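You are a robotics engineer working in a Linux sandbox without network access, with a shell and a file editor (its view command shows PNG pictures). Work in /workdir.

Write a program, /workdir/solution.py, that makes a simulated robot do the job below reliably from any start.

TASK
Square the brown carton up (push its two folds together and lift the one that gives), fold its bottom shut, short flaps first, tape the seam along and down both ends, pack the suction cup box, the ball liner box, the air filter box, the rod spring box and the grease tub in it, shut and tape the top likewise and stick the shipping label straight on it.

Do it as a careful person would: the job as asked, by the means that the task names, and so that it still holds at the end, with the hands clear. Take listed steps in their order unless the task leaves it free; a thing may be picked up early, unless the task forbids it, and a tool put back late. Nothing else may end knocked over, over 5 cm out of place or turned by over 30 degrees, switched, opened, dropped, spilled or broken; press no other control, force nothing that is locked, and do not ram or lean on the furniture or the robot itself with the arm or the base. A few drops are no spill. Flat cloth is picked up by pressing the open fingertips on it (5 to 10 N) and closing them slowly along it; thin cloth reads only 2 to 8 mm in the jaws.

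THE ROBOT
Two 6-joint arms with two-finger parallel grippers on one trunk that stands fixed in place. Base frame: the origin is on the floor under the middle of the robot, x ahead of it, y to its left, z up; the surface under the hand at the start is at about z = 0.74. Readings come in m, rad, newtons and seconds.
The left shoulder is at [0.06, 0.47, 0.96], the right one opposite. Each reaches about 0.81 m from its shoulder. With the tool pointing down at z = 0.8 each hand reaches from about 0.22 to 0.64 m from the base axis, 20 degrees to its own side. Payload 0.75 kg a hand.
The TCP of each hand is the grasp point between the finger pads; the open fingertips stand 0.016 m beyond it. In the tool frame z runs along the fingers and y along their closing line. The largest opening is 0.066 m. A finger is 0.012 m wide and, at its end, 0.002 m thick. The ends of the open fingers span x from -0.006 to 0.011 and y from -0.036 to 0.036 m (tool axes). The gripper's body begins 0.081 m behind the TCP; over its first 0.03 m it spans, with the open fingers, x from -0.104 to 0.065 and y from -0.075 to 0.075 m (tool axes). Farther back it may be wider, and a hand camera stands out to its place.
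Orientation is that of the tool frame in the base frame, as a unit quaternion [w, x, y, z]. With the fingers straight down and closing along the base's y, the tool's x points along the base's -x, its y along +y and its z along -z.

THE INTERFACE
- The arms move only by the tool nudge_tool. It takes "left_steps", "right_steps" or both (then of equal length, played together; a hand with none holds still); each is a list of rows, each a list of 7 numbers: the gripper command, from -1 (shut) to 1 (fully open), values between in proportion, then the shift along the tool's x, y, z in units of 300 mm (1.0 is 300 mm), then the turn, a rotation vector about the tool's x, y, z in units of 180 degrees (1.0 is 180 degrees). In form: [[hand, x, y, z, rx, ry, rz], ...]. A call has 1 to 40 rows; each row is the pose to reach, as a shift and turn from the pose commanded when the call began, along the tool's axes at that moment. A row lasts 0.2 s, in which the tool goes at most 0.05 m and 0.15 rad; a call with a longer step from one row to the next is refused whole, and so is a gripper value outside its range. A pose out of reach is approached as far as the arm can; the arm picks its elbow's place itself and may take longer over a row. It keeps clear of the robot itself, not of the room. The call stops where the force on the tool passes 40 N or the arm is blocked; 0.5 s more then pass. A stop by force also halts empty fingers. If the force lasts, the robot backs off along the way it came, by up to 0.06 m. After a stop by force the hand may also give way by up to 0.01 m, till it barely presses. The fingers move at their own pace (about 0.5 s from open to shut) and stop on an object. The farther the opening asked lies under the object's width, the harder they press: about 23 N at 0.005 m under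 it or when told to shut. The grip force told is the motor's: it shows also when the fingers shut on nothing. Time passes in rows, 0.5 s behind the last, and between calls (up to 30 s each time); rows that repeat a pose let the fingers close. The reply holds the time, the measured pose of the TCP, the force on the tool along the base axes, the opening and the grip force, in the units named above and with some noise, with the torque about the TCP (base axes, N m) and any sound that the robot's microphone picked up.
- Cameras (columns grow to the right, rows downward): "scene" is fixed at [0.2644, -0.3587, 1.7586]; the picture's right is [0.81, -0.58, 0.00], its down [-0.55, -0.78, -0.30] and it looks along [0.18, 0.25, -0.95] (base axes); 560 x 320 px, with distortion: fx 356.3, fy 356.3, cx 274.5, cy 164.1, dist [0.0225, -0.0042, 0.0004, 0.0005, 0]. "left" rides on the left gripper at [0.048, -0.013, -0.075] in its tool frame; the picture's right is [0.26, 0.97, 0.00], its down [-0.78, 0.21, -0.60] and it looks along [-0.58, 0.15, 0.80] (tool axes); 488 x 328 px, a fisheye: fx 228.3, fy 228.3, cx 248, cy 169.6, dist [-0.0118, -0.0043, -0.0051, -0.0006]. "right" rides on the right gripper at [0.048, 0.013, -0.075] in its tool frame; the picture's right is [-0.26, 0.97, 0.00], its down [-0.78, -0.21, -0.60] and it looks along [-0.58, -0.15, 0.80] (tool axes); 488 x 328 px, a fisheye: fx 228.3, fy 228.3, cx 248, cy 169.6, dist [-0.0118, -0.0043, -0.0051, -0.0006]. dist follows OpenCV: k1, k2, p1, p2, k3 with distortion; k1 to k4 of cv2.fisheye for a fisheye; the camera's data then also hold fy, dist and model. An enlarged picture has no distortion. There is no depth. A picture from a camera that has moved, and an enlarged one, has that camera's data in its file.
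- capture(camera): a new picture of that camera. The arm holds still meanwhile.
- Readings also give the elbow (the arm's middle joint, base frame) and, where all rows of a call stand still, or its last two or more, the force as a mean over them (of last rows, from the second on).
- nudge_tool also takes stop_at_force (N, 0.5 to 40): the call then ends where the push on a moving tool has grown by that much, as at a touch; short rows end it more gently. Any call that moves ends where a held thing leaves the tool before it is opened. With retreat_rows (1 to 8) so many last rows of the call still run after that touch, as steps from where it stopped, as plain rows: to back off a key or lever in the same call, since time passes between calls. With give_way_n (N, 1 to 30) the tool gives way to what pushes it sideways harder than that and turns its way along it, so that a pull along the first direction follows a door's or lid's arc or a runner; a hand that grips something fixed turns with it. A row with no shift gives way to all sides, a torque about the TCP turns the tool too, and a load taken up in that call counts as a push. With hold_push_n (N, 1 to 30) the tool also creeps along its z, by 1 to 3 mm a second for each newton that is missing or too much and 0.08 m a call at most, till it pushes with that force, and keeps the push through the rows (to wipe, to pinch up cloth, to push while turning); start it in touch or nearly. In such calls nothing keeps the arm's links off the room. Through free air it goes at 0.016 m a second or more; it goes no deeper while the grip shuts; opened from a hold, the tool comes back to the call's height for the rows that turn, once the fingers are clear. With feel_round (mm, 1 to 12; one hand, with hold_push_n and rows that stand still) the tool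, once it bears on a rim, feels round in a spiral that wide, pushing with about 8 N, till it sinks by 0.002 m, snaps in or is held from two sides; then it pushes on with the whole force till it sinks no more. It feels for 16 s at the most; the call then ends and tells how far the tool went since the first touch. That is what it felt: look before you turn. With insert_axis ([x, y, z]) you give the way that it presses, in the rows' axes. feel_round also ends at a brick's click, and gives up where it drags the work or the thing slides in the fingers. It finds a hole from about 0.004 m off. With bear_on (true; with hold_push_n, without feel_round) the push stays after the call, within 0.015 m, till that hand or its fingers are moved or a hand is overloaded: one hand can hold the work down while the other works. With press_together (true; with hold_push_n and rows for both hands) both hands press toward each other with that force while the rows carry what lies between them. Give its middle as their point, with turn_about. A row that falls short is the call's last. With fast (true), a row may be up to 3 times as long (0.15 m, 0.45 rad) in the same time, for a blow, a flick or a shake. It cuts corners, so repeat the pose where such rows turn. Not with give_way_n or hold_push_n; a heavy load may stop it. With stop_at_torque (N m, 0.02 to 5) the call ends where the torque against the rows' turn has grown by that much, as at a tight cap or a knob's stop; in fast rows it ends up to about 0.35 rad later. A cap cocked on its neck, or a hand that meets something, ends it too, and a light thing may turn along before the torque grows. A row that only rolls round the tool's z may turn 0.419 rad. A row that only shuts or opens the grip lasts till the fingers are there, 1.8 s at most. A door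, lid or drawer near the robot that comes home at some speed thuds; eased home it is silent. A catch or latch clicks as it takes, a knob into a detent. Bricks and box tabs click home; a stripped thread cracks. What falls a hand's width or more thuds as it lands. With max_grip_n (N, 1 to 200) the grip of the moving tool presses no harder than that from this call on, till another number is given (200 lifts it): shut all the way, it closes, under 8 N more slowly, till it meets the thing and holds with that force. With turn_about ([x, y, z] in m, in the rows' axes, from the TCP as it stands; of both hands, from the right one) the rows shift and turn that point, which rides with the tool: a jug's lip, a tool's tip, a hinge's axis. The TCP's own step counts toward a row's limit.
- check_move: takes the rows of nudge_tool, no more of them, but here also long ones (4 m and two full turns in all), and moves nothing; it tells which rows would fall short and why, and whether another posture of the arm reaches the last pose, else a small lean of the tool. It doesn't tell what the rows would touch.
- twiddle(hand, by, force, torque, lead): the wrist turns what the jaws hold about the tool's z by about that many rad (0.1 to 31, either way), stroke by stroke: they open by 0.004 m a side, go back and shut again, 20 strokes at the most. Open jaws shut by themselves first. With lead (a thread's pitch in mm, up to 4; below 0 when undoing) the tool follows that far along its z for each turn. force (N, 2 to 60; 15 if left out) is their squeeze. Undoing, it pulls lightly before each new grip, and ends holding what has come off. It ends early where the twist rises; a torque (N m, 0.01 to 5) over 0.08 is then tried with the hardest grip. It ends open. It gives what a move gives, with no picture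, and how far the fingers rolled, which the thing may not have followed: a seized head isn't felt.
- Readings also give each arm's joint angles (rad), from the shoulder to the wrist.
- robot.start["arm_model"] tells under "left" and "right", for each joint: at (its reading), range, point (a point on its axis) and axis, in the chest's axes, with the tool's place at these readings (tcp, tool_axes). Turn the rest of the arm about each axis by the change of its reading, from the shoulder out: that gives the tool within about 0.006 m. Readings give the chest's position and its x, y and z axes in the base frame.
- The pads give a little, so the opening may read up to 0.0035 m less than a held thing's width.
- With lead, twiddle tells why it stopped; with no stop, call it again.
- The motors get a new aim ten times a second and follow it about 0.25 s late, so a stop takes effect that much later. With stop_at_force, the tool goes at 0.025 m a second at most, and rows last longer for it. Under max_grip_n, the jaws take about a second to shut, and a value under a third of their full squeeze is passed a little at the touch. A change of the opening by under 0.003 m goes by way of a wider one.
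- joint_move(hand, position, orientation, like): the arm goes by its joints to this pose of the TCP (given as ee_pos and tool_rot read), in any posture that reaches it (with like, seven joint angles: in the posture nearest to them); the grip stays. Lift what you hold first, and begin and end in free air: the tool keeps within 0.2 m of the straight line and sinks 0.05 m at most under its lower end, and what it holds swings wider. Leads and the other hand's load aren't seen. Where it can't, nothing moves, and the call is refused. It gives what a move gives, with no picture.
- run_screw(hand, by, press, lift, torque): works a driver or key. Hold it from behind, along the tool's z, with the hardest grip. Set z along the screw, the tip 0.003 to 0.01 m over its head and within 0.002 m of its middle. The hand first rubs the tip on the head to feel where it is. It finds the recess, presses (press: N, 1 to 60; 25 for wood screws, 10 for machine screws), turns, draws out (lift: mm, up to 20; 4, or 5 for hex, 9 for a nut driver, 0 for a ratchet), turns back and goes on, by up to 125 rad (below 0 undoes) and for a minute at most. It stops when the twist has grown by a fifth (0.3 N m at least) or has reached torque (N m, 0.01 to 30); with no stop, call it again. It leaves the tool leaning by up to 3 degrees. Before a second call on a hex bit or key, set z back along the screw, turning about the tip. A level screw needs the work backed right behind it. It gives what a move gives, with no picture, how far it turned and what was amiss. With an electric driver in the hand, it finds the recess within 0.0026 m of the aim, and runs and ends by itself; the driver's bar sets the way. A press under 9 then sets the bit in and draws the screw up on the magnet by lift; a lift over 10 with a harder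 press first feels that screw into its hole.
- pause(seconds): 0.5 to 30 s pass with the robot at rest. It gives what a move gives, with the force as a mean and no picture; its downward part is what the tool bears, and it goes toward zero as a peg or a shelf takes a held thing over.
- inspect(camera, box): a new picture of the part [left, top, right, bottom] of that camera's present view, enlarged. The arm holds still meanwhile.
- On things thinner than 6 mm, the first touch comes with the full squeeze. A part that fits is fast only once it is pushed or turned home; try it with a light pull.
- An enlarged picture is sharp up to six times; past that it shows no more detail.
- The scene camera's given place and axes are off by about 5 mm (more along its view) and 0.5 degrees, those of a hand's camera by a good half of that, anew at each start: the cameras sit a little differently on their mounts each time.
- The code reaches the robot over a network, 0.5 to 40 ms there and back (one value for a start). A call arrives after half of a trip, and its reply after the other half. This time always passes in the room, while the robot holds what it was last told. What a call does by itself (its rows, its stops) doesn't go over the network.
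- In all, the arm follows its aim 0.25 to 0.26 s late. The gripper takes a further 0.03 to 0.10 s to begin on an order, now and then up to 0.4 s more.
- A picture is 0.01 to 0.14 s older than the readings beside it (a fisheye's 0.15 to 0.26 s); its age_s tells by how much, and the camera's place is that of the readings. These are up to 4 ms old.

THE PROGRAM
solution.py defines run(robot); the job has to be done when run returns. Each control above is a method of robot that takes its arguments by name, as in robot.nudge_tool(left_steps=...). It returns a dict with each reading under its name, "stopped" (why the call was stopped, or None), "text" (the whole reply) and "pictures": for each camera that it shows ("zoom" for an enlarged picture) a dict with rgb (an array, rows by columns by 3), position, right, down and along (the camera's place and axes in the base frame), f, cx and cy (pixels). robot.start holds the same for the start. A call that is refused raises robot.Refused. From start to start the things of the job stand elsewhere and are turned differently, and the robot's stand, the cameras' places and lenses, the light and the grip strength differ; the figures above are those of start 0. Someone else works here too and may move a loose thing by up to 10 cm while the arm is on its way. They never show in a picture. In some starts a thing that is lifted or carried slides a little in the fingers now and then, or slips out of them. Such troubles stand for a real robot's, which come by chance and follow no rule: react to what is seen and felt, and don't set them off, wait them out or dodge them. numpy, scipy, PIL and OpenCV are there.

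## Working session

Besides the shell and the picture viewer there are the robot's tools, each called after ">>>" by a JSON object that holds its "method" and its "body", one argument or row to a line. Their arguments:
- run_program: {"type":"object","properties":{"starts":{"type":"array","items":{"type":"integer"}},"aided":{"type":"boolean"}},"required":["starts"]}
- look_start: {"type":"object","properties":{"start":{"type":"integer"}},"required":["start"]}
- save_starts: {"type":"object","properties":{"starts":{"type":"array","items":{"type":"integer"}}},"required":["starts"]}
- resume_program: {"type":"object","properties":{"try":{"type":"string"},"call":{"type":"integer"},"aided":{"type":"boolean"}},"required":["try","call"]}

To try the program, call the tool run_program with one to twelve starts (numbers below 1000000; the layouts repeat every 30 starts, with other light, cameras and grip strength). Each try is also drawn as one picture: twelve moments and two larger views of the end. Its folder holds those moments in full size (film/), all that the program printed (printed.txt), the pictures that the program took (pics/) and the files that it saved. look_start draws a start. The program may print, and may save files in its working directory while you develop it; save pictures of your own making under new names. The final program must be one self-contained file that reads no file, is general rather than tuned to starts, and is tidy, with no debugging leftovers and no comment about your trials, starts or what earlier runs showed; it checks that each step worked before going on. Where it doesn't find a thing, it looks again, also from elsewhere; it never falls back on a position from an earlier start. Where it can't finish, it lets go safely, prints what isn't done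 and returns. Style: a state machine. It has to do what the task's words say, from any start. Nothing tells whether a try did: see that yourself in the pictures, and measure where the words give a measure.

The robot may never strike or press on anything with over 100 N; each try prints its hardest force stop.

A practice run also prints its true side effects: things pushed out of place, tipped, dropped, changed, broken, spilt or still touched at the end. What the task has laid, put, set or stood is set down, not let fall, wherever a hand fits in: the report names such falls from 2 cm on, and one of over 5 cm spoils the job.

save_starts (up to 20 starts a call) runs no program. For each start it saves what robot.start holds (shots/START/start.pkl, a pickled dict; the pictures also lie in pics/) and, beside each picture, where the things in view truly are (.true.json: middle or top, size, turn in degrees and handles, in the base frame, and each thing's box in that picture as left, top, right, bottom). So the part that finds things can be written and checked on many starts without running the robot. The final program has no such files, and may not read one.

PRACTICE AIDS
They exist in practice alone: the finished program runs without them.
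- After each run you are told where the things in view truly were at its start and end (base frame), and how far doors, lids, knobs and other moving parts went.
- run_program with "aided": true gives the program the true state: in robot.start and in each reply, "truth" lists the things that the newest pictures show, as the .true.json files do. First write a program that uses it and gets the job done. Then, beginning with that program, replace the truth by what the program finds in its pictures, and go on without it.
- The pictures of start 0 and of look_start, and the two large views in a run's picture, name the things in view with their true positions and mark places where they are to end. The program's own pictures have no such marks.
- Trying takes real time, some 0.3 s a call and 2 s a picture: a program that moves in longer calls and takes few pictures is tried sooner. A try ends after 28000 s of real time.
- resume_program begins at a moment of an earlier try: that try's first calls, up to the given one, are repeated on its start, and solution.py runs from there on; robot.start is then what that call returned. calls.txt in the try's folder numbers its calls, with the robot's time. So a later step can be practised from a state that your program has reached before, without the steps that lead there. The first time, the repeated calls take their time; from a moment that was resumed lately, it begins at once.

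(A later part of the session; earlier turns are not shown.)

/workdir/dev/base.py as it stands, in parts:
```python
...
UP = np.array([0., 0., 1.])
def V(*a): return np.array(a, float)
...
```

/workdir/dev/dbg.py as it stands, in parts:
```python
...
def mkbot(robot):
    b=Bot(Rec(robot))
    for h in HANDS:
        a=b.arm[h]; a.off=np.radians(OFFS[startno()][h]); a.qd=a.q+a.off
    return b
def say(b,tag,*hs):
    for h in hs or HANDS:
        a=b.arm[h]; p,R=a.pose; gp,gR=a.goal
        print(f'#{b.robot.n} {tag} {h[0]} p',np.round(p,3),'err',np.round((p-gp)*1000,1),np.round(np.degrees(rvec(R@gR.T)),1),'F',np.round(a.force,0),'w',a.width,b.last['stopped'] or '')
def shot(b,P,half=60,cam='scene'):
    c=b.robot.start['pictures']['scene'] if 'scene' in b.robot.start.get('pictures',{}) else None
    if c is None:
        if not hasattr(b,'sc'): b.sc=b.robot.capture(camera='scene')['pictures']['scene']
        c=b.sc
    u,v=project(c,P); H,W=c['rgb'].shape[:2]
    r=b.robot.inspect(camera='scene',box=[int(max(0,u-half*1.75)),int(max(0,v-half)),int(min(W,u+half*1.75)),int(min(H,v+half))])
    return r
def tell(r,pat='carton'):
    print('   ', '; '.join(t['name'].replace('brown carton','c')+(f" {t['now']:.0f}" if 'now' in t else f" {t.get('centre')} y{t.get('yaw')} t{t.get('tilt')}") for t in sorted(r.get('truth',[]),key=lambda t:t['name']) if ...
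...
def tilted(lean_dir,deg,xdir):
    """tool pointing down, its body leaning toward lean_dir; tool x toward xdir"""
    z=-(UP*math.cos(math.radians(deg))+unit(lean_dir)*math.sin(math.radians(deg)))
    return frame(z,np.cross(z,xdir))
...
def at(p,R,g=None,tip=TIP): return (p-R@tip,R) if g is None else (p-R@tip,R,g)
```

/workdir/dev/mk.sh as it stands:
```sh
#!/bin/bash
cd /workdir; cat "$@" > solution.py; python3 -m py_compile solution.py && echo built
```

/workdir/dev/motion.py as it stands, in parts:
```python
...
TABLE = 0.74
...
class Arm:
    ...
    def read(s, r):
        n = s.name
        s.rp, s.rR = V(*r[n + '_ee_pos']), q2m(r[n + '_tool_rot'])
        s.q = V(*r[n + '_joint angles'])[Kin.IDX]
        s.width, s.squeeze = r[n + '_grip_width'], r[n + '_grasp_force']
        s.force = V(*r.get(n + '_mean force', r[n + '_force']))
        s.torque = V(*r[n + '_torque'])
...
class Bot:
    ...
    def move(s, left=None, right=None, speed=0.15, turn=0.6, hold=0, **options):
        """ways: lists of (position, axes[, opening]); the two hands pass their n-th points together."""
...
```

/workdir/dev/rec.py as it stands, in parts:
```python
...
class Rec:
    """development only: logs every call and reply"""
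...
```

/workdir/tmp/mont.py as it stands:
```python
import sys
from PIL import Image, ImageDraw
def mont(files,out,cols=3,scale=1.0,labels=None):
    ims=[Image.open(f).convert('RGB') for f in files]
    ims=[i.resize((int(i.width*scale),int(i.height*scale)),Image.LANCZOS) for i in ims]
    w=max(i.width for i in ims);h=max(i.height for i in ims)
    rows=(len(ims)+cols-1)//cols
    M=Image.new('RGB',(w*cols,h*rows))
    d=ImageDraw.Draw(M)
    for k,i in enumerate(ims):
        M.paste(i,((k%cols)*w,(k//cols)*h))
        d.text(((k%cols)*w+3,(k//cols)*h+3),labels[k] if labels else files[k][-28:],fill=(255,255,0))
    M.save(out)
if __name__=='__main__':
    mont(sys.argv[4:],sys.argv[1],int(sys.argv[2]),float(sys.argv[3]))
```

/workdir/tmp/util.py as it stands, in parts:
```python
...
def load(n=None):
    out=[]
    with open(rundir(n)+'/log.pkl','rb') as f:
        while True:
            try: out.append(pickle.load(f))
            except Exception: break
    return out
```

View /workdir/tmp/a.png

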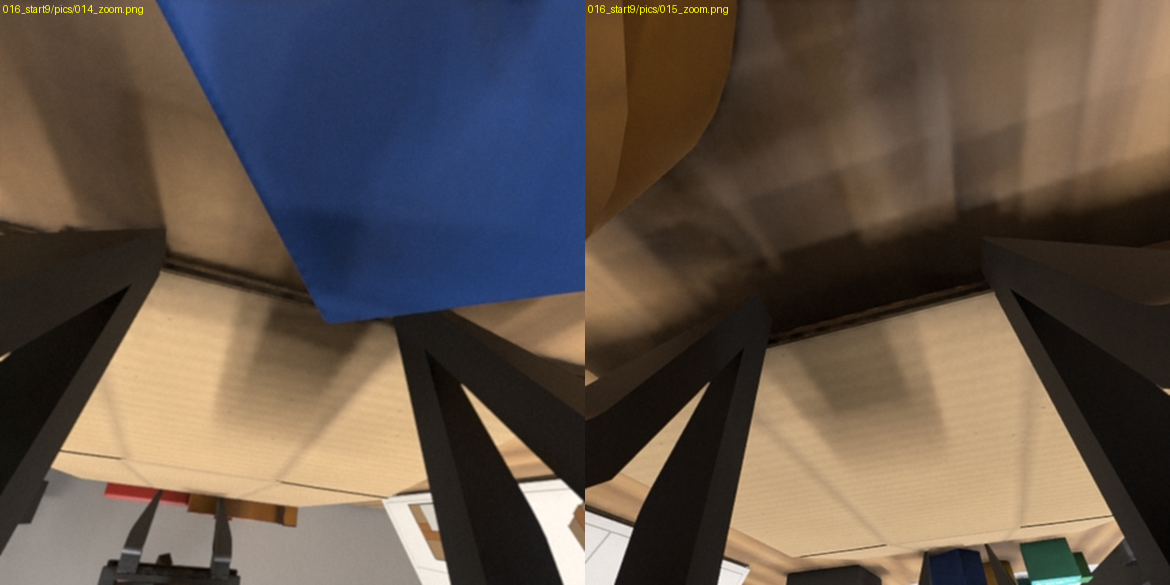

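```bash
cd /workdir && ls dev tmp runs && cat dev/base.py
```

```text
dev:
base.py
dbg.py
e1.py
mk.sh
motion.py
rec.py
run.sh

runs:
002_start1
004_start0
005_start10
006_start10
007_start0
008_start0
009_start0
010_start1
010_start9
011_start9
012_start9
013_start9
014_start9
015_start9
016_start9

tmp:
a.png
al_010_start1.pkl
al_010_start9.pkl
b.png
ba1.py
camerr.py
dense.py
feat_010_start1.pkl
feat_010_start9.pkl
fit.py
fm.png
mont.py
o1.txt
o12.png
o9.png
sag.py
t.py
util.py
z.sh
import math, json, time
import numpy as np, cv2
from scipy.spatial.transform import Rotation as Rot

np.set_printoptions(precision=4, suppress=True, linewidth=160)
UP = np.array([0., 0., 1.])
def V(*a): return np.array(a, float)
def unit(v): v = np.asarray(v, float); return v / np.linalg.norm(v)
def rot(axis, deg): return Rot.from_rotvec(unit(axis) * math.radians(deg)).as_matrix()
def rotz(deg): return rot(UP, deg)
def rvec(R): return Rot.from_matrix(R).as_rotvec()
def rmat(v): return Rot.from_rotvec(v).as_matrix()
def q2m(q): return Rot.from_quat([q[1], q[2], q[3], q[0]]).as_matrix()
def m2q(R):
    q = Rot.from_matrix(R).as_quat(); return [float(q[3]), float(q[0]), float(q[1]), float(q[2])]
def frame(z, y):
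    z = unit(z); y = np.asarray(y, float); y = unit(y - z * (y @ z))
    return np.column_stack([np.cross(y, z), y, z])
DOWN = frame([0, 0, -1], [0, 1, 0])

def Ry(a): c, s = math.cos(a), math.sin(a); return np.array([[c, 0, s], [0, 1, 0], [-s, 0, c]])
def Rz(a): c, s = math.cos(a), math.sin(a); return np.array([[c, -s, 0], [s, c, 0], [0, 0, 1]])

class Kin:
    """Waist, shoulder, elbow and a spherical wrist."""
    IDX = [0, 1, 3, 4, 5, 6]
    def __init__(s, model, chest):
        at = np.array(model['at'])[s.IDX]; pt = np.array(model['point'])[s.IDX]
        s.rng = np.array(model['range'])[s.IDX]
        m = model['axis'][0][2]
        s.sign = V(m, 1, 1, m, 1, m)
        s.shoulder = pt[1] + chest
        s.upper = (Rz(m * at[0]) @ Ry(at[1])).T @ (pt[2] - pt[1]) * V(1, 0, 1)
        s.fore = np.linalg.norm(pt[4] - pt[2]); s.hand = np.linalg.norm(model['tcp'] - pt[4])
    def chain(s, q):
        q = q * s.sign
        R1 = Rz(q[0]); elbow = s.shoulder + R1 @ Ry(q[1]) @ s.upper
        R3 = R1 @ Ry(q[1] + q[2]); wrist = elbow + s.fore * R3[:, 2]
        R5 = R3 @ Rz(q[3]) @ Ry(q[4]); R = R5 @ Rz(q[5])
        pts = np.array([s.shoulder, s.shoulder, elbow, (elbow + 2 * wrist) / 3, wrist, wrist + 0.105 * R[:, 2]])
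        axs = np.array([UP, R1[:, 1], R1[:, 1], R3[:, 2], R5[:, 1], R[:, 2]]) * s.sign[:, None]
        return wrist + s.hand * R[:, 2], R, pts, axs
    def fk(s, q): return s.chain(q)[:2]
    def jac(s, q):
        p, R, pts, axs = s.chain(q)
        return np.vstack([np.cross(axs, p - pts).T, axs.T])
    def solutions(s, p, R):
        w = p - s.hand * R[:, 2] - s.shoulder
        d = np.linalg.norm(w); up = np.linalg.norm(s.upper); bend = math.atan2(s.upper[0], s.upper[2])
        c = (d * d - up * up - s.fore ** 2) / (2 * up * s.fore)
        if abs(c) > 0.975: return []
        e = math.acos(c); q1 = math.atan2(w[1], w[0])
        q2 = math.acos(w[2] / d) - math.atan2(s.fore * math.sin(e), up + s.fore * c) - bend
        M = (Rz(q1) @ Ry(q2 + e + bend)).T @ R
        q5 = math.acos(min(1, max(-1, M[2, 2])))
        out = []
        for f in (1, -1):
            q = V(q1, q2, e + bend, math.atan2(f * M[1, 2], f * M[0, 2]), f * q5, math.atan2(f * M[2, 1], -f * M[2, 0])) * s.sign
            if (q > s.rng[:, 0] + 0.06).all() and (q < s.rng[:, 1] - 0.06).all(): out.append(q)
        return out
    def ik(s, p, R, near):
        return min(s.solutions(p, R), key=lambda q: np.abs(q - near).sum(), default=None)

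def project(c, P):
    d = np.asarray(P, float) - c['position']
    x, y, z = d @ c['right'], d @ c['down'], d @ c['along']
    k = c.get('dist'); 
    if c.get('model') == 'fisheye':
        r = np.hypot(x, y) + 1e-12; t = np.arctan2(r, z); t2 = t * t
        g = t * (1 + t2 * (k[0] + t2 * (k[1] + t2 * (k[2] + t2 * k[3])))) / r
        x, y = x * g, y * g
    else:
        x, y = x / z, y / z
        if k is not None:
            r2 = x * x + y * y; g = 1 + r2 * (k[0] + r2 * (k[1] + r2 * k[4]))
            x, y = x * g + 2 * k[2] * x * y + k[3] * (r2 + 2 * x * x), y * g + k[2] * (r2 + 2 * y * y) + 2 * k[3] * x * y
    return np.stack([c['cx'] + c['f'] * x, c['cy'] + c.get('fy', c['f']) * y], -1)

def rays(c, uv):
    uv = np.asarray(uv, float)
    x, y = (uv[..., 0] - c['cx']) / c['f'], (uv[..., 1] - c['cy']) / c.get('fy', c['f'])
    k = c.get('dist'); z = np.ones_like(x)
    if c.get('model') == 'fisheye':
        r = np.hypot(x, y) + 1e-12; t = r.copy()
        for _ in range(8):
            t2 = t * t; t = r / (1 + t2 * (k[0] + t2 * (k[1] + t2 * (k[2] + t2 * k[3]))))
        x, y, z = x / r * np.sin(t), y / r * np.sin(t), np.cos(t)
    elif k is not None:
        x0, y0 = x, y
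        for _ in range(6):
            r2 = x * x + y * y; g = 1 + r2 * (k[0] + r2 * (k[1] + r2 * k[4]))
            x, y = (x0 - 2 * k[2] * x * y - k[3] * (r2 + 2 * x * x)) / g, (y0 - k[2] * (r2 + 2 * y * y) - 2 * k[3] * x * y) / g
    d = x[..., None] * c['right'] + y[..., None] * c['down'] + z[..., None] * c['along']
    return d / np.linalg.norm(d, axis=-1, keepdims=True)

def on_plane(c, uv, z):
    d = rays(c, uv)
    return c['position'] + d * ((z - c['position'][2]) / d[..., 2])[..., None]
```

```bash
cd /workdir && cat dev/motion.py dev/rec.py dev/dbg.py dev/e1.py; cat tmp/z.sh dev/run.sh
```

```text
HANDS = ('left', 'right')
CAM_AT = {'left': V(0.048, -0.013, -0.075), 'right': V(0.048, 0.013, -0.075)}
TABLE = 0.74
OPEN = 0.066
SAG = V(0, 0.003, 0.003, 0.015, 0.015, 0.03)            # rad per N m of gravity torque
STICK = V(0.003, 0.010, 0.006, 0.0015, 0.0015, 0.004)   # rad lost to friction

class Trouble(Exception):
    pass

def gravity(kin, q):
    p, R, pts, axs = kin.chain(q)
    masses = [(0.8, pts[1] + 0.7 * (pts[2] - pts[1]), 1), (0.33, pts[2] + 0.55 * (pts[3] - pts[2]), 2),
              (0.4, (pts[3] + pts[4]) / 2, 3), (0.1, (pts[4] + pts[5]) / 2, 4), (0.55, p - R @ V(0.008, 0, 0.115), 5)]
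    tau = np.zeros(6)
    for m, c, link in masses:
        d = c - pts[:link + 1]
        tau[:link + 1] += 9.81 * m * (d[:, 0] * axs[:link + 1, 1] - d[:, 1] * axs[:link + 1, 0])
    return tau

class Arm:
    def __init__(s, name, start):
        s.name = name
        s.kin = Kin(start['arm_model'][name], V(*start['chest position']))
        s.off = np.zeros(6)
        s.read(start)
        s.stick = np.zeros(6)
        s.trim = np.zeros(6)
        s.cmd = s.kin.fk(s.q - SAG * gravity(s.kin, s.q))
        s.qd = s.q + s.off
        s.grip = s.width
    def read(s, r):
        n = s.name
        s.rp, s.rR = V(*r[n + '_ee_pos']), q2m(r[n + '_tool_rot'])
        s.q = V(*r[n + '_joint angles'])[Kin.IDX]
        s.width, s.squeeze = r[n + '_grip_width'], r[n + '_grasp_force']
        s.force = V(*r.get(n + '_mean force', r[n + '_force']))
        s.torque = V(*r[n + '_torque'])
    @property
    def pose(s):
        p0, R0 = s.kin.fk(s.q); p1, R1 = s.kin.fk(s.q + s.off)
        return s.rp + p1 - p0, R1 @ R0.T @ s.rR
    @property
    def goal(s): return s.kin.fk(s.qd)
    def command(s, q):
        qr = q - s.off
        return s.kin.fk(qr - SAG * gravity(s.kin, qr) + s.stick + s.trim)

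class Bot:
    def __init__(s, robot):
        s.robot = robot
        s.arm = {h: Arm(h, robot.start) for h in HANDS}
        s.last = robot.start
    def take(s, r):
        s.last = r
        for a in s.arm.values(): a.read(r)
        return r
    def resync(s, h):
        a = s.arm[h]
        a.cmd = (a.rp.copy(), a.rR.copy()); a.qd = a.q + a.off; a.stick[:] = 0; a.trim[:] = 0
    def jump(s, h, p, R, seed=None):
        a = s.arm[h]
        q = a.kin.ik(p, R, a.qd if seed is None else seed)
        if q is None: raise Trouble(f'{h} hand cannot reach {p}')
        a.stick = STICK * np.sign(q - a.qd); a.trim[:] = 0
        cp, cR = a.command(q)
        r = s.take(s.robot.joint_move(hand=h, position=cp.tolist(), orientation=m2q(cR), like=np.insert(q - a.off, 2, 0).tolist()))
        a.cmd, a.qd = (cp, cR), q
        if r['stopped']: s.resync(h); raise Trouble(r['stopped'])
    def move(s, left=None, right=None, speed=0.15, turn=0.6, hold=0, **options):
        """ways: lists of (position, axes[, opening]); the two hands pass their n-th points together."""
        ways = {h: w for h, w in (('left', left), ('right', right)) if w is not None}
        ways = {h: [w] if isinstance(w, tuple) else list(w) for h, w in ways.items()}
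        n = max(map(len, ways.values()))
        for h, w in ways.items():
            a = s.arm[h]; full = [(*a.goal, a.grip)]
            for k in w + [w[-1]] * (n - len(w)):
                full.append((np.asarray(k[0], float), k[1], k[2] if len(k) > 2 else full[-1][2]))
            ways[h] = full
        times = np.r_[0, np.cumsum([max(max(np.linalg.norm(w[i + 1][0] - w[i][0]) / speed,
                                 np.linalg.norm(rvec(w[i + 1][1] @ w[i][1].T)) / turn, 1e-3) for w in ways.values()) for i in range(n)])]
        count = max(1, math.ceil(times[-1] / 0.2))
        plan = {}
        for h, w in ways.items():
            a = s.arm[h]; q = a.qd; plan[h] = []; kept = a.stick.copy()
            for t in np.r_[np.arange(1, count + 1) / count, np.ones(hold)] * times[-1]:
                i = min(n - 1, int(np.searchsorted(times, t - 1e-9)) - 1); i = max(i, 0)
                f = (t - times[i]) / (times[i + 1] - times[i])
                p = w[i][0] + f * (w[i + 1][0] - w[i][0])
                R = rmat(f * rvec(w[i + 1][1] @ w[i][1].T)) @ w[i][1]
                q2 = a.kin.ik(p, R, q)
                if q2 is None or np.abs(q2 - q).max() > 0.9:
                    a.stick = kept; raise Trouble(f'{h} hand cannot reach {p}, {q2}')
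                a.stick = np.clip(a.stick + 2 * (q2 - q), -STICK, STICK); q = q2
                plan[h].append((*a.command(q), w[i + 1][2], q))
        for k in range(0, count + hold, 40):
            rows = {}
            for h in ways:
                p0, R0 = s.arm[h].cmd
                rows[h + '_steps'] = [[float(np.clip(2 * g / OPEN - 1, -1, 1)), *(R0.T @ (p - p0) / 0.3).tolist(), *(rvec(R0.T @ R) / math.pi).tolist()]
                                      for p, R, g, q in plan[h][k:k + 40]]
            r = s.take(s.robot.nudge_tool(**rows, **options))
            for h in ways:
                a = s.arm[h]; p, R, a.grip, a.qd = plan[h][k:k + 40][-1]; a.cmd = (p, R)
            if r['stopped']:
                for h in ways: s.resync(h)
                return r['stopped']
    def grip(s, h, opening, rows=3, **options):
        return s.move(**{h: (*s.arm[h].goal, opening)}, hold=rows - 1, **options)
    def settle(s, *hands):
        for h in hands:
            a = s.arm[h]; a.trim += a.qd - a.q - a.off
        return s.move(**{h: s.arm[h].goal for h in hands}, hold=1)
import pickle
class Rec:
    """development only: logs every call and reply"""
    def __init__(s, robot):
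        s._r = robot; s.start = robot.start; s.Refused = robot.Refused; s.n = 0
        s.f = open('log.pkl', 'wb'); pickle.dump(('start', {}, robot.start), s.f); s.f.flush()
    def __getattr__(s, name):
        def call(**k):
            s.n += 1
            r = getattr(s._r, name)(**k)
            pickle.dump((name, k, r), s.f); s.f.flush()
            return r
        return call
OFFS={9:{'left':[-0.6,-0.3,0.3,2,1.3,-0.1],'right':[-0.5,0.4,-0.5,0.5,1.3,-1]},1:{'left':[-0.2,-0.3,-0.3,1.8,-0.9,1.],'right':[-0.7,0,-0.5,0.4,2.1,2.6]}}
import os
def startno(): return int(os.getcwd().split('start')[-1].split('_')[0])
def mkbot(robot):
    b=Bot(Rec(robot))
    for h in HANDS:
        a=b.arm[h]; a.off=np.radians(OFFS[startno()][h]); a.qd=a.q+a.off
    return b
def say(b,tag,*hs):
    for h in hs or HANDS:
        a=b.arm[h]; p,R=a.pose; gp,gR=a.goal
        print(f'#{b.robot.n} {tag} {h[0]} p',np.round(p,3),'err',np.round((p-gp)*1000,1),np.round(np.degrees(rvec(R@gR.T)),1),'F',np.round(a.force,0),'w',a.width,b.last['stopped'] or '')
def shot(b,P,half=60,cam='scene'):
    c=b.robot.start['pictures']['scene'] if 'scene' in b.robot.start.get('pictures',{}) else None
    if c is None:
        if not hasattr(b,'sc'): b.sc=b.robot.capture(camera='scene')['pictures']['scene']
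        c=b.sc
    u,v=project(c,P); H,W=c['rgb'].shape[:2]
    r=b.robot.inspect(camera='scene',box=[int(max(0,u-half*1.75)),int(max(0,v-half)),int(min(W,u+half*1.75)),int(min(H,v+half))])
    return r
def tell(r,pat='carton'):
    print('   ', '; '.join(t['name'].replace('brown carton','c')+(f" {t['now']:.0f}" if 'now' in t else f" {t.get('centre')} y{t.get('yaw')} t{t.get('tilt')}") for t in sorted(r.get('truth',[]),key=lambda t:t['name']) if pat in t['name'] and 'inside' not in t['name']))
def truth(r,name):
    return [t for t in r['truth'] if t['name']==name][0]
def tilted(lean_dir,deg,xdir):
    """tool pointing down, its body leaning toward lean_dir; tool x toward xdir"""
    z=-(UP*math.cos(math.radians(deg))+unit(lean_dir)*math.sin(math.radians(deg)))
    return frame(z,np.cross(z,xdir))
TIP=V(0.004,0,0.016)
def at(p,R,g=None,tip=TIP): return (p-R@tip,R) if g is None else (p-R@tip,R,g)
def run(robot):
    b=mkbot(robot)
    a=V(0,-1,0); bb=V(1,0,0); O=V(0.41,0.02,TABLE)   # left fold
    RL=tilted(-a,24,-a); RR=tilted(a,10,a)
    b.move(left=at(O-a*0.012+UP*0.12,RL,0.066),right=at(O+a*0.405+UP*0.12,RR,0.066))
    b.move(left=at(O-a*0.012+UP*0.015,RL),right=at(O+a*0.405+UP*0.015,RR))
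    b.move(left=at(O-a*0.012+UP*0.001,RL),right=at(O+a*0.405+UP*0.002,RR),speed=0.02); say(b,'down')
    b.move(left=at(O+a*0.012+UP*0.001,RL),speed=0.02); say(b,'in')
    for d,z in ((0.0,0.002),(0.005,0.025),(0.02,0.025),(0.03,0.025),(0.04,0.025),(0.05,0.025),(0.058,0.025),(0.066,0.025),(0.074,0.025),(0.08,0.025)):
        st=b.move(right=at(O+a*(0.39-d)+UP*z,RR),speed=0.02,hold=2); say(b,f'push{d}')
        r=b.robot.capture(camera='scene'); w=[(t['name'][13:],t['now'],t['centre']) for t in r['truth'] if 'wall' in t['name']]; print('   ',w[:1])
        if st or min(k[1] if k[1]<90 else 180-k[1] for k in w)>5: break
    b.robot.inspect(camera='left',box=[100,50,400,250]);b.robot.inspect(camera='right',box=[100,50,400,250])
#!/bin/bash
# montage of the last run's pictures: z.sh pattern cols scale
cd /workdir; d=$(ls -dt runs/*|head -1); rm -f tmp/a.png; python3 tmp/mont.py tmp/a.png ${2:-3} ${3:-1.0} $(ls $d/pics/*.png | grep -v 000_ | grep -E "${1:-zoom}")
#!/bin/bash
cd /workdir; dev/mk.sh dev/base.py dev/motion.py dev/rec.py dev/dbg.py "$@"
```

View /workdir/shots/9/pics/000_scene.png

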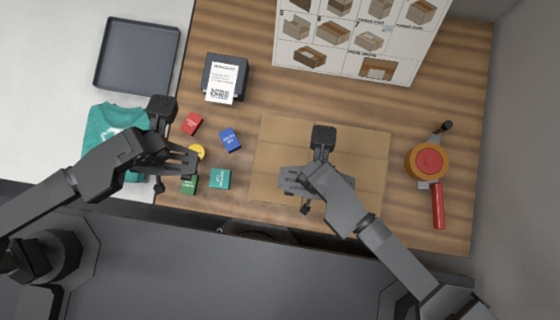

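```bash
cd /workdir && cat runs/016_start9/printed.txt; ls runs/016_start9 runs/016_start9/film; cat runs/016_start9/calls.txt | head -40; cat shots/9/pics/000_scene.true.json | head -120
```

```text
#3 down l p [0.409 0.036 0.761] err [-0.7  0.9  3.6] [-0.   0.1  0. ] F [-8.  9. 10.] w 0.0653 
#3 down r p [ 0.409 -0.384  0.758] err [-1.3 -0.6 -0.6] [-0.3  0.2  0.1] F [1. 0. 1.] w 0.066 
#4 in l p [0.421 0.019 0.761] err [11.   8.5  3.7] [-0.2 -0.2  1.2] F [-3.  8.  4.] w 0.0658 
#4 in r p [ 0.408 -0.385  0.758] err [-1.6 -0.7 -0.9] [-0.3  0.2  0.1] F [0. 0. 3.] w 0.066 
#5 push0.0 l p [0.421 0.018 0.761] err [10.6  7.2  3.5] [-0.1 -0.4  0.9] F [-3.  9.  6.] w 0.0659 
#5 push0.0 r p [ 0.409 -0.383  0.756] err [ -0.5 -14.4  -2. ] [-0.9  0.4 -1.1] F [ -7. -10.   5.] w 0.0657 
    [('left wall', 2.0, [0.418, -0.066, 0.749])]
#7 push0.005 l p [0.421 0.018 0.761] err [10.6  7.4  3.5] [ 0.  -0.5  0.9] F [-3. 10.  7.] w 0.0659 
#7 push0.005 r p [ 0.41  -0.382  0.778] err [  0.2 -17.9  -3.5] [-0.7  0.2 -0.7] F [ -1. -10.  -4.] w 0.066 
    [('left wall', 2.0, [0.418, -0.065, 0.753])]
#9 push0.02 l p [0.421 0.019 0.761] err [11.1  8.1  3.5] [ 0.2 -0.4  0.8] F [-3. 10. 10.] w 0.066 
#9 push0.02 r p [ 0.413 -0.381  0.779] err [  3.4 -32.4  -2.1] [-1.4 -0.1 -1.4] F [ -5. -18.   2.] w 0.066 
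    [('left wall', 2.0, [0.419, -0.064, 0.753])]
#11 push0.03 l p [0.424 0.023 0.761] err [13.6 12.   3.6] [ 0.5 -0.4  0.7] F [-3. 13. 11.] w 0.066 
#11 push0.03 r p [ 0.414 -0.376  0.779] err [  4.4 -37.4  -2.8] [-1.9  0.5 -1.5] F [ -6. -22.   3.] w 0.066 
    [('left wall', 9.8, [0.421, -0.06, 0.76])]
runs/016_start9:
calls.txt
film
film.png
log.pkl
pics
printed.txt
solution.py

runs/016_start9/film:
00_0s.png
01_6s.png
02_6s.png
03_10s.png
04_10s.png
05_12s.png
06_12s.png
07_13s.png
08_13s.png
09_15s.png
10_15s.png
11_15s.png
1 3.4 s nudge_tool
2 4.7 s nudge_tool
3 6.0 s nudge_tool
4 7.8 s nudge_tool
5 9.5 s nudge_tool
6 9.5 s capture
7 11.7 s nudge_tool
8 11.7 s capture
9 13.4 s nudge_tool
10 13.4 s capture
11 14.9 s nudge_tool
12 15.0 s capture
13 15.0 s inspect
14 15.0 s inspect
{"time_s": 0.0, "things": [{"name": "suction cup box", "centre": [0.324, 0.103, 0.76], "size": [0.055, 0.055, 0.04], "yaw": -176.0, "tilt": 0, "foot_top_z": [0.74, 0.78], "box": [209, 168, 232, 190]}, {"name": "brown carton inside", "top": [0.365, -0.095, 0.823], "size": [0.218, 0.148], "yaw": -90.0}, {"name": "ball liner box", "centre": [0.295, 0.19, 0.755], "size": [0.04, 0.06, 0.03], "yaw": -90.0, "tilt": 0, "foot_top_z": [0.74, 0.77], "box": [180, 175, 200, 195]}, {"name": "air filter box", "centre": [0.44, 0.096, 0.76], "size": [0.042, 0.062, 0.04], "yaw": 127.0, "tilt": 0, "foot_top_z": [0.74, 0.78], "box": [218, 127, 242, 153]}, {"name": "rod spring box", "centre": [0.471, 0.218, 0.754], "size": [0.04, 0.062, 0.028], "yaw": 67.0, "tilt": 0, "foot_top_z": [0.74, 0.768], "box": [180, 111, 204, 137]}, {"name": "grease tub", "centre": [0.386, 0.185, 0.759], "size": [0.051, 0.051, 0.038], "yaw": -86.0, "tilt": 0, "foot_top_z": [0.74, 0.778], "box": [188, 144, 206, 162]}, {"name": "shipping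 label", "centre": [0.59, 0.14, 0.815], "size": [0.076, 0.114, 0.0], "yaw": -90.0, "tilt": 0, "foot_top_z": [0.814, 0.816], "box": [205, 61, 238, 104]}, {"name": "brown carton front bottom flap", "centre": [0.319, -0.095, 0.742], "handles": [[0.286, -0.058, 0.742]], "moves": "turns", "axis": [0.0, 1.0, 0.0], "pivot": [0.359, -0.095, 0.742], "now": 0.0, "shut_open": [90.0, 0.0], "box": [247, 196, 303, 208]}, {"name": "brown carton left bottom flap", "centre": [0.323, -0.06, 0.748], "handles": [[0.29, -0.086, 0.749]], "moves": "turns", "axis": [0.0, -1.0, 0.03], "pivot": [0.363, -0.06, 0.748], "now": 0.0, "shut_open": [90.0, 0.0], "box": [247, 171, 302, 207]}, {"name": "brown carton back bottom flap", "centre": [0.319, -0.255, 0.751], "handles": [[0.286, -0.292, 0.751]], "moves": "turns", "axis": [0.0, -1.0, 0.0], "pivot": [0.359, -0.255, 0.751], "now": 0.0, "shut_open": [90.0, 0.0], "box": [302, 190, 382, 218]}, {"name": "brown carton left wall", "centre": [0.41, -0.06, 0.748], "moves": "turns", "axis": [-1.0, 0.0, 0.0], "pivot": [0.41, -0.14, 0.749], "now": 2.0, "shut_open": [90.0, 0.0], "box": [252, 139, 310, 176]}, {"name": "brown carton back wall", "centre": [0.41, -0.255, 0.751], "moves": "turns", "axis": [-1.0, 0.0, 0.0], "pivot": [0.41, -0.37, 0.749], "now": 178.0, "shut_open": [90.0, 0.0], "box": [308, 148, 389, 195]}, {"name": "brown carton left top flap", "centre": [0.497, -0.06, 0.748], "handles": [[0.53, -0.06, 0.748]], "moves": "turns", "axis": [0.0, 1.0, -0.03], "pivot": [0.457, -0.06, 0.748], "now": 0.0, "shut_open": [90.0, 0.0], "box": [258, 114, 313, 149]}, {"name": "brown carton front top flap", "centre": [0.501, -0.095, 0.742], "handles": [[0.534, -0.095, 0.742]], "moves": "turns", "axis": [0.0, -1.0, 0.0], "pivot": [0.461, -0.095, 0.742], "now": 0.0, "shut_open":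 [90.0, 0.0], "box": [263, 113, 316, 148]}, {"name": "brown carton back top flap", "centre": [0.501, -0.255, 0.751], "handles": [[0.534, -0.255, 0.751]], "moves": "turns", "axis": [0.0, 1.0, 0.0], "pivot": [0.461, -0.255, 0.751], "now": 0.0, "shut_open": [90.0, 0.0], "box": [315, 120, 391, 159]}, {"name": "folded teal t-shirt", "centre": [0.386, 0.41, 0.791], "size": [0.189, 0.229, 0.021], "yaw": -90.0, "tilt": 0, "foot_top_z": [0.779, 0.804], "box": [80, 101, 150, 182]}]}
```

```bash
cd /workdir && cat >> dev/dbg.py <<'EOF'
def ck(b,**extra):
    """checkpoint for resume"""
    rb=b.robot; b.robot=None; last=b.last; b.last=None
    pickle.dump((b,extra,rb.n),open(f'ck_{rb.n}.pkl','wb')); b.robot=rb; b.last=last
    print('CHECKPOINT',rb.n)
def resume(robot,run,n):
    import glob
    b,extra,n=pickle.load(open(glob.glob(f'/workdir/runs/{run}*/ck_{n}.pkl')[0],'rb'))
    b.robot=Rec(robot); b.robot.n=n; b.last={'stopped':None}
    return b,extra
def look(b,P=(0.42,-0.2,0.82),half=85,pat='carton'):
    r=shot(b,V(*P),half); tell(r,pat); return r
EOF
cat > dev/e2.py <<'EOF'
def run(robot):
    b=mkbot(robot)
    a=V(0,-1,0); bb=V(1,0,0); O=V(0.41,0.02,TABLE)   # left fold
    RL=tilted(-a,24,-a); RR=tilted(a,10,a)
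    b.move(left=[at(O-a*0.012+UP*0.12,RL,0.066),at(O-a*0.012+UP*0.015,RL)],right=[at(O+a*0.405+UP*0.12,RR,0.066),at(O+a*0.405+UP*0.015,RR)])
    b.move(left=at(O-a*0.012+UP*0.001,RL),right=at(O+a*0.405+UP*0.002,RR),speed=0.02); say(b,'down')
    b.move(left=at(O+a*0.012+UP*0.001,RL),speed=0.02); say(b,'in')
    b.move(right=[at(O+a*(0.39-d)+UP*z,RR) for d,z in ((0.0,0.002),(0.005,0.025),(0.032,0.025))],speed=0.02,hold=2); say(b,f'push')
    look(b)
    ck(b)
    C=V(-0.005,0,0)
    for th in (25,40,60,75,90,105,120):
        t=math.radians(th); s=0.012+0.13*(1-math.cos(t))
        RL=tilted(-a,np.interp(th,[10,60,120],[24,35,65]),-a); RR=tilted(a,np.interp(th,[10,90],[10,-5]),a)
        ov=np.interp(th,[10,25,60],[0.03,0.02,0.008])
        st=b.move(left=at(O+a*s+UP*np.interp(th,[25,60],[0.001,0.008]),RL),right=at(O+a*(s-ov+0.23+0.16*math.cos(t))+UP*(0.006+0.16*math.sin(t)),RR,tip=C),speed=0.04,hold=1)
        say(b,f'th{th}'); look(b)
        if st: break
    ck(b)
    p,R=b.arm['right'].goal
    b.move(right=[(p+a*0.06+UP*0.03,R),(p+a*0.16+UP*0.05,R)],speed=0.06,hold=1); look(b)
    b.robot.pause(seconds=5); look(b)
EOF
dev/run.sh dev/e2.py
```

```text
built
```

>>> {"method": "run_program", "body": {
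  "starts": [9],
  "aided": true
}}

```text
start 9: the program crashed; ended at 12 s after 5 calls; force stops 0; side effects: kit carton is still touched; kit carton left is still touched; kit carton back is still touched; kit filter is still touched; picture: runs/017_start9/film.png
truly, at the start (base frame, m): suction cup box middle [0.324, 0.103, 0.76], turned -176.0 degrees; brown carton inside top [0.365, -0.095, 0.823], turned -90.0 degrees; ball liner box middle [0.295, 0.19, 0.755], turned -90.0 degrees; air filter box middle [0.44, 0.096, 0.76], turned 127.0 degrees; rod spring box middle [0.471, 0.218, 0.754], turned 67.0 degrees; grease tub middle [0.386, 0.185, 0.759], turned -86.0 degrees; shipping label middle [0.59, 0.14, 0.815], turned -90.0 degrees; brown carton front bottom flap middle [0.319, -0.095, 0.742], turned to 0.0 degrees (shut 90.0, open 0.0); brown carton left bottom flap middle [0.323, -0.06, 0.748], turned to 0.0 degrees (shut 90.0, open 0.0); brown carton back bottom flap middle [0.319, -0.255, 0.751], turned to 0.0 degrees (shut 90.0, open 0.0); brown carton left wall middle [0.41, -0.06, 0.748], turned to 2.0 degrees (shut 90.0, open 0.0); brown carton back wall middle [0.41, -0.255, 0.751], turned to 178.0 degrees (shut 90.0, open 0.0); brown carton left top flap middle [0.497, -0.06, 0.748], turned to 0.0 degrees (shut 90.0, open 0.0); brown carton front top flap middle [0.501, -0.095, 0.742], turned to 0.0 degrees (shut 90.0, open 0.0); brown carton back top flap middle [0.501, -0.255, 0.751], turned to 0.0 degrees (shut 90.0, open 0.0); folded teal t-shirt middle [0.386, 0.41, 0.791], turned -90.0 degrees
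truly, at the end (base frame, m): suction cup box middle [0.324, 0.103, 0.76], turned -176.0 degrees; brown carton inside top [0.373, -0.095, 0.824], turned -89.0 degrees; ball liner box middle [0.295, 0.19, 0.755], turned -90.0 degrees; air filter box middle [0.507, 0.081, 0.76], turned 126.0 degrees; rod spring box middle [0.471, 0.218, 0.754], turned 67.0 degrees; grease tub middle [0.386, 0.185, 0.759], turned -86.0 degrees; shipping label middle [0.59, 0.14, 0.815], turned -90.0 degrees; brown carton left wall middle [0.417, -0.058, 0.759], turned to 8.9 degrees (shut 90.0, open 0.0); brown carton right wall middle [0.42, -0.289, 0.754], turned to 8.9 degrees (shut 90.0, open 0.0); red tape gun middle [0.434, -0.486, 0.769], turned 10.0 degrees; brown carton left top flap middle [0.504, -0.057, 0.759], turned to 0.0 degrees (shut 90.0, open 0.0); brown carton right bottom flap middle [0.332, -0.29, 0.754], turned to -0.0 degrees (shut 90.0, open 0.0); brown carton back wall middle [0.419, -0.252, 0.77], turned to 171.1 degrees (shut 90.0, open 0.0); brown carton left bottom flap middle [0.329, -0.059, 0.759], turned to 0.0 degrees (shut 90.0, open 0.0); brown carton front top flap middle [0.508, -0.093, 0.742], turned to 0.1 degrees (shut 90.0, open 0.0); brown carton back bottom flap middle [0.328, -0.254, 0.77], turned to 0.0 degrees (shut 90.0, open 0.0)
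truly, parts that move: brown carton front bottom flap turns from 90 (shut) to 0 (open) degrees: 0 at the start, 0 to 0.1 on the way, 0.1 at the end; brown carton left bottom flap turns from 90 (shut) to 0 (open) degrees: 0 at the start, 0 to 0 on the way, 0 at the end; brown carton back bottom flap turns from 90 (shut) to 0 (open) degrees: 0 at the start, 0 to 0 on the way, 0 at the end; brown carton left wall turns from 90 (shut) to 0 (open) degrees: 2 at the start, 2 to 8.9 on the way, 8.9 at the end; brown carton back wall turns from 90 (shut) to 0 (open) degrees: 178 at the start, 171.1 to 178 on the way, 171.1 at the end; brown carton left top flap turns from 90 (shut) to 0 (open) degrees: 0 at the start, 0 to 0 on the way, 0 at the end; brown carton front top flap turns from 90 (shut) to 0 (open) degrees: 0 at the start, 0 to 0.1 on the way, 0.1 at the end; brown carton back top flap turns from 90 (shut) to 0 (open) degrees: 0 at the start, 0 to 0 on the way, 0 at the end
#2 down l p [0.409 0.032 0.763] err [-0.7 -2.5  5.7] [-0.4 -0.4 -0.1] F [-5.  2.  7.] w 0.0657 
#2 down r p [ 0.406 -0.383  0.757] err [-4.5  0.6 -1.3] [-0.2  0.2  0.3] F [-1.  1.  2.] w 0.066 
#3 in l p [0.42  0.018 0.761] err [9.5 6.8 3.7] [ 0.  -0.2  0.7] F [-6. 12.  9.] w 0.0657 
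#3 in r p [ 0.406 -0.385  0.757] err [-3.9 -0.7 -1.7] [-0.2  0.3  0.1] F [-1.  1.  2.] w 0.066 
#4 push l p [0.425 0.024 0.761] err [14.7 13.1  3.6] [ 0.7 -0.4  0.4] F [-4. 15. 13.] w 0.066 
#4 push r p [ 0.413 -0.376  0.776] err [  2.8 -38.9  -5.4] [-1.9  0.2 -1.8] F [ -5. -23.   4.] w 0.066 
    c back bottom flap 0; c back top flap 0; c back wall 171; c front bottom flap 0; c front top flap 0; c left bottom flap 0; c left top flap 0; c left wall 9
Traceback (most recent call last):
  File "solution.py", line 277, in run
    ck(b)
    ~~^^^
  File "solution.py", line 259, in ck
    pickle.dump((b,extra,rb.n),open(f'ck_{rb.n}.pkl','wb')); b.robot=rb; b.last=last
    ~~~~~~~~~~~^^^^^^^^^^^^^^^^^^^^^^^^^^^^^^^^^^^^^^^^^^^^
_pickle.PicklingError: Can't pickle <class '<run_path>.Bot'>: import of module '<run_path>' failed
```

```bash
cd /workdir && python3 - <<'EOF'
s=open('dev/dbg.py').read()
i=s.index('def ck(b')
j=s.index('def look(b')
s=s[:i]+'''class _P(pickle.Pickler):
    def reducer_override(s,o):
        if isinstance(o,type) and o.__module__=='<run_path>': return (eval,(f"__import__('builtins')._G['{o.__name__}']",))
        return NotImplemented
import builtins; builtins._G=globals()
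def ck(b,**extra):
    """checkpoint for resume"""
    rb=b.robot; b.robot=None; last=b.last; b.last=None
    with open(f'ck_{rb.n}.pkl','wb') as f: _P(f).dump((b,extra,rb.n))
    b.robot=rb; b.last=last
    print('CHECKPOINT',rb.n)
def resume(robot,run,n):
    import glob
    b,extra,n=pickle.load(open(glob.glob(f'/workdir/runs/{run}*/ck_{n}.pkl')[0],'rb'))
    b.robot=Rec(robot); b.robot.n=n; b.last={'stopped':None}
    return b,extra
'''+s[j:]
open('dev/dbg.py','w').write(s)
EOF
dev/run.sh dev/e2.py; python3 tmp/mont.py tmp/a.png 3 0.6 runs/017_start9/film/*.png
```

```text
built
```

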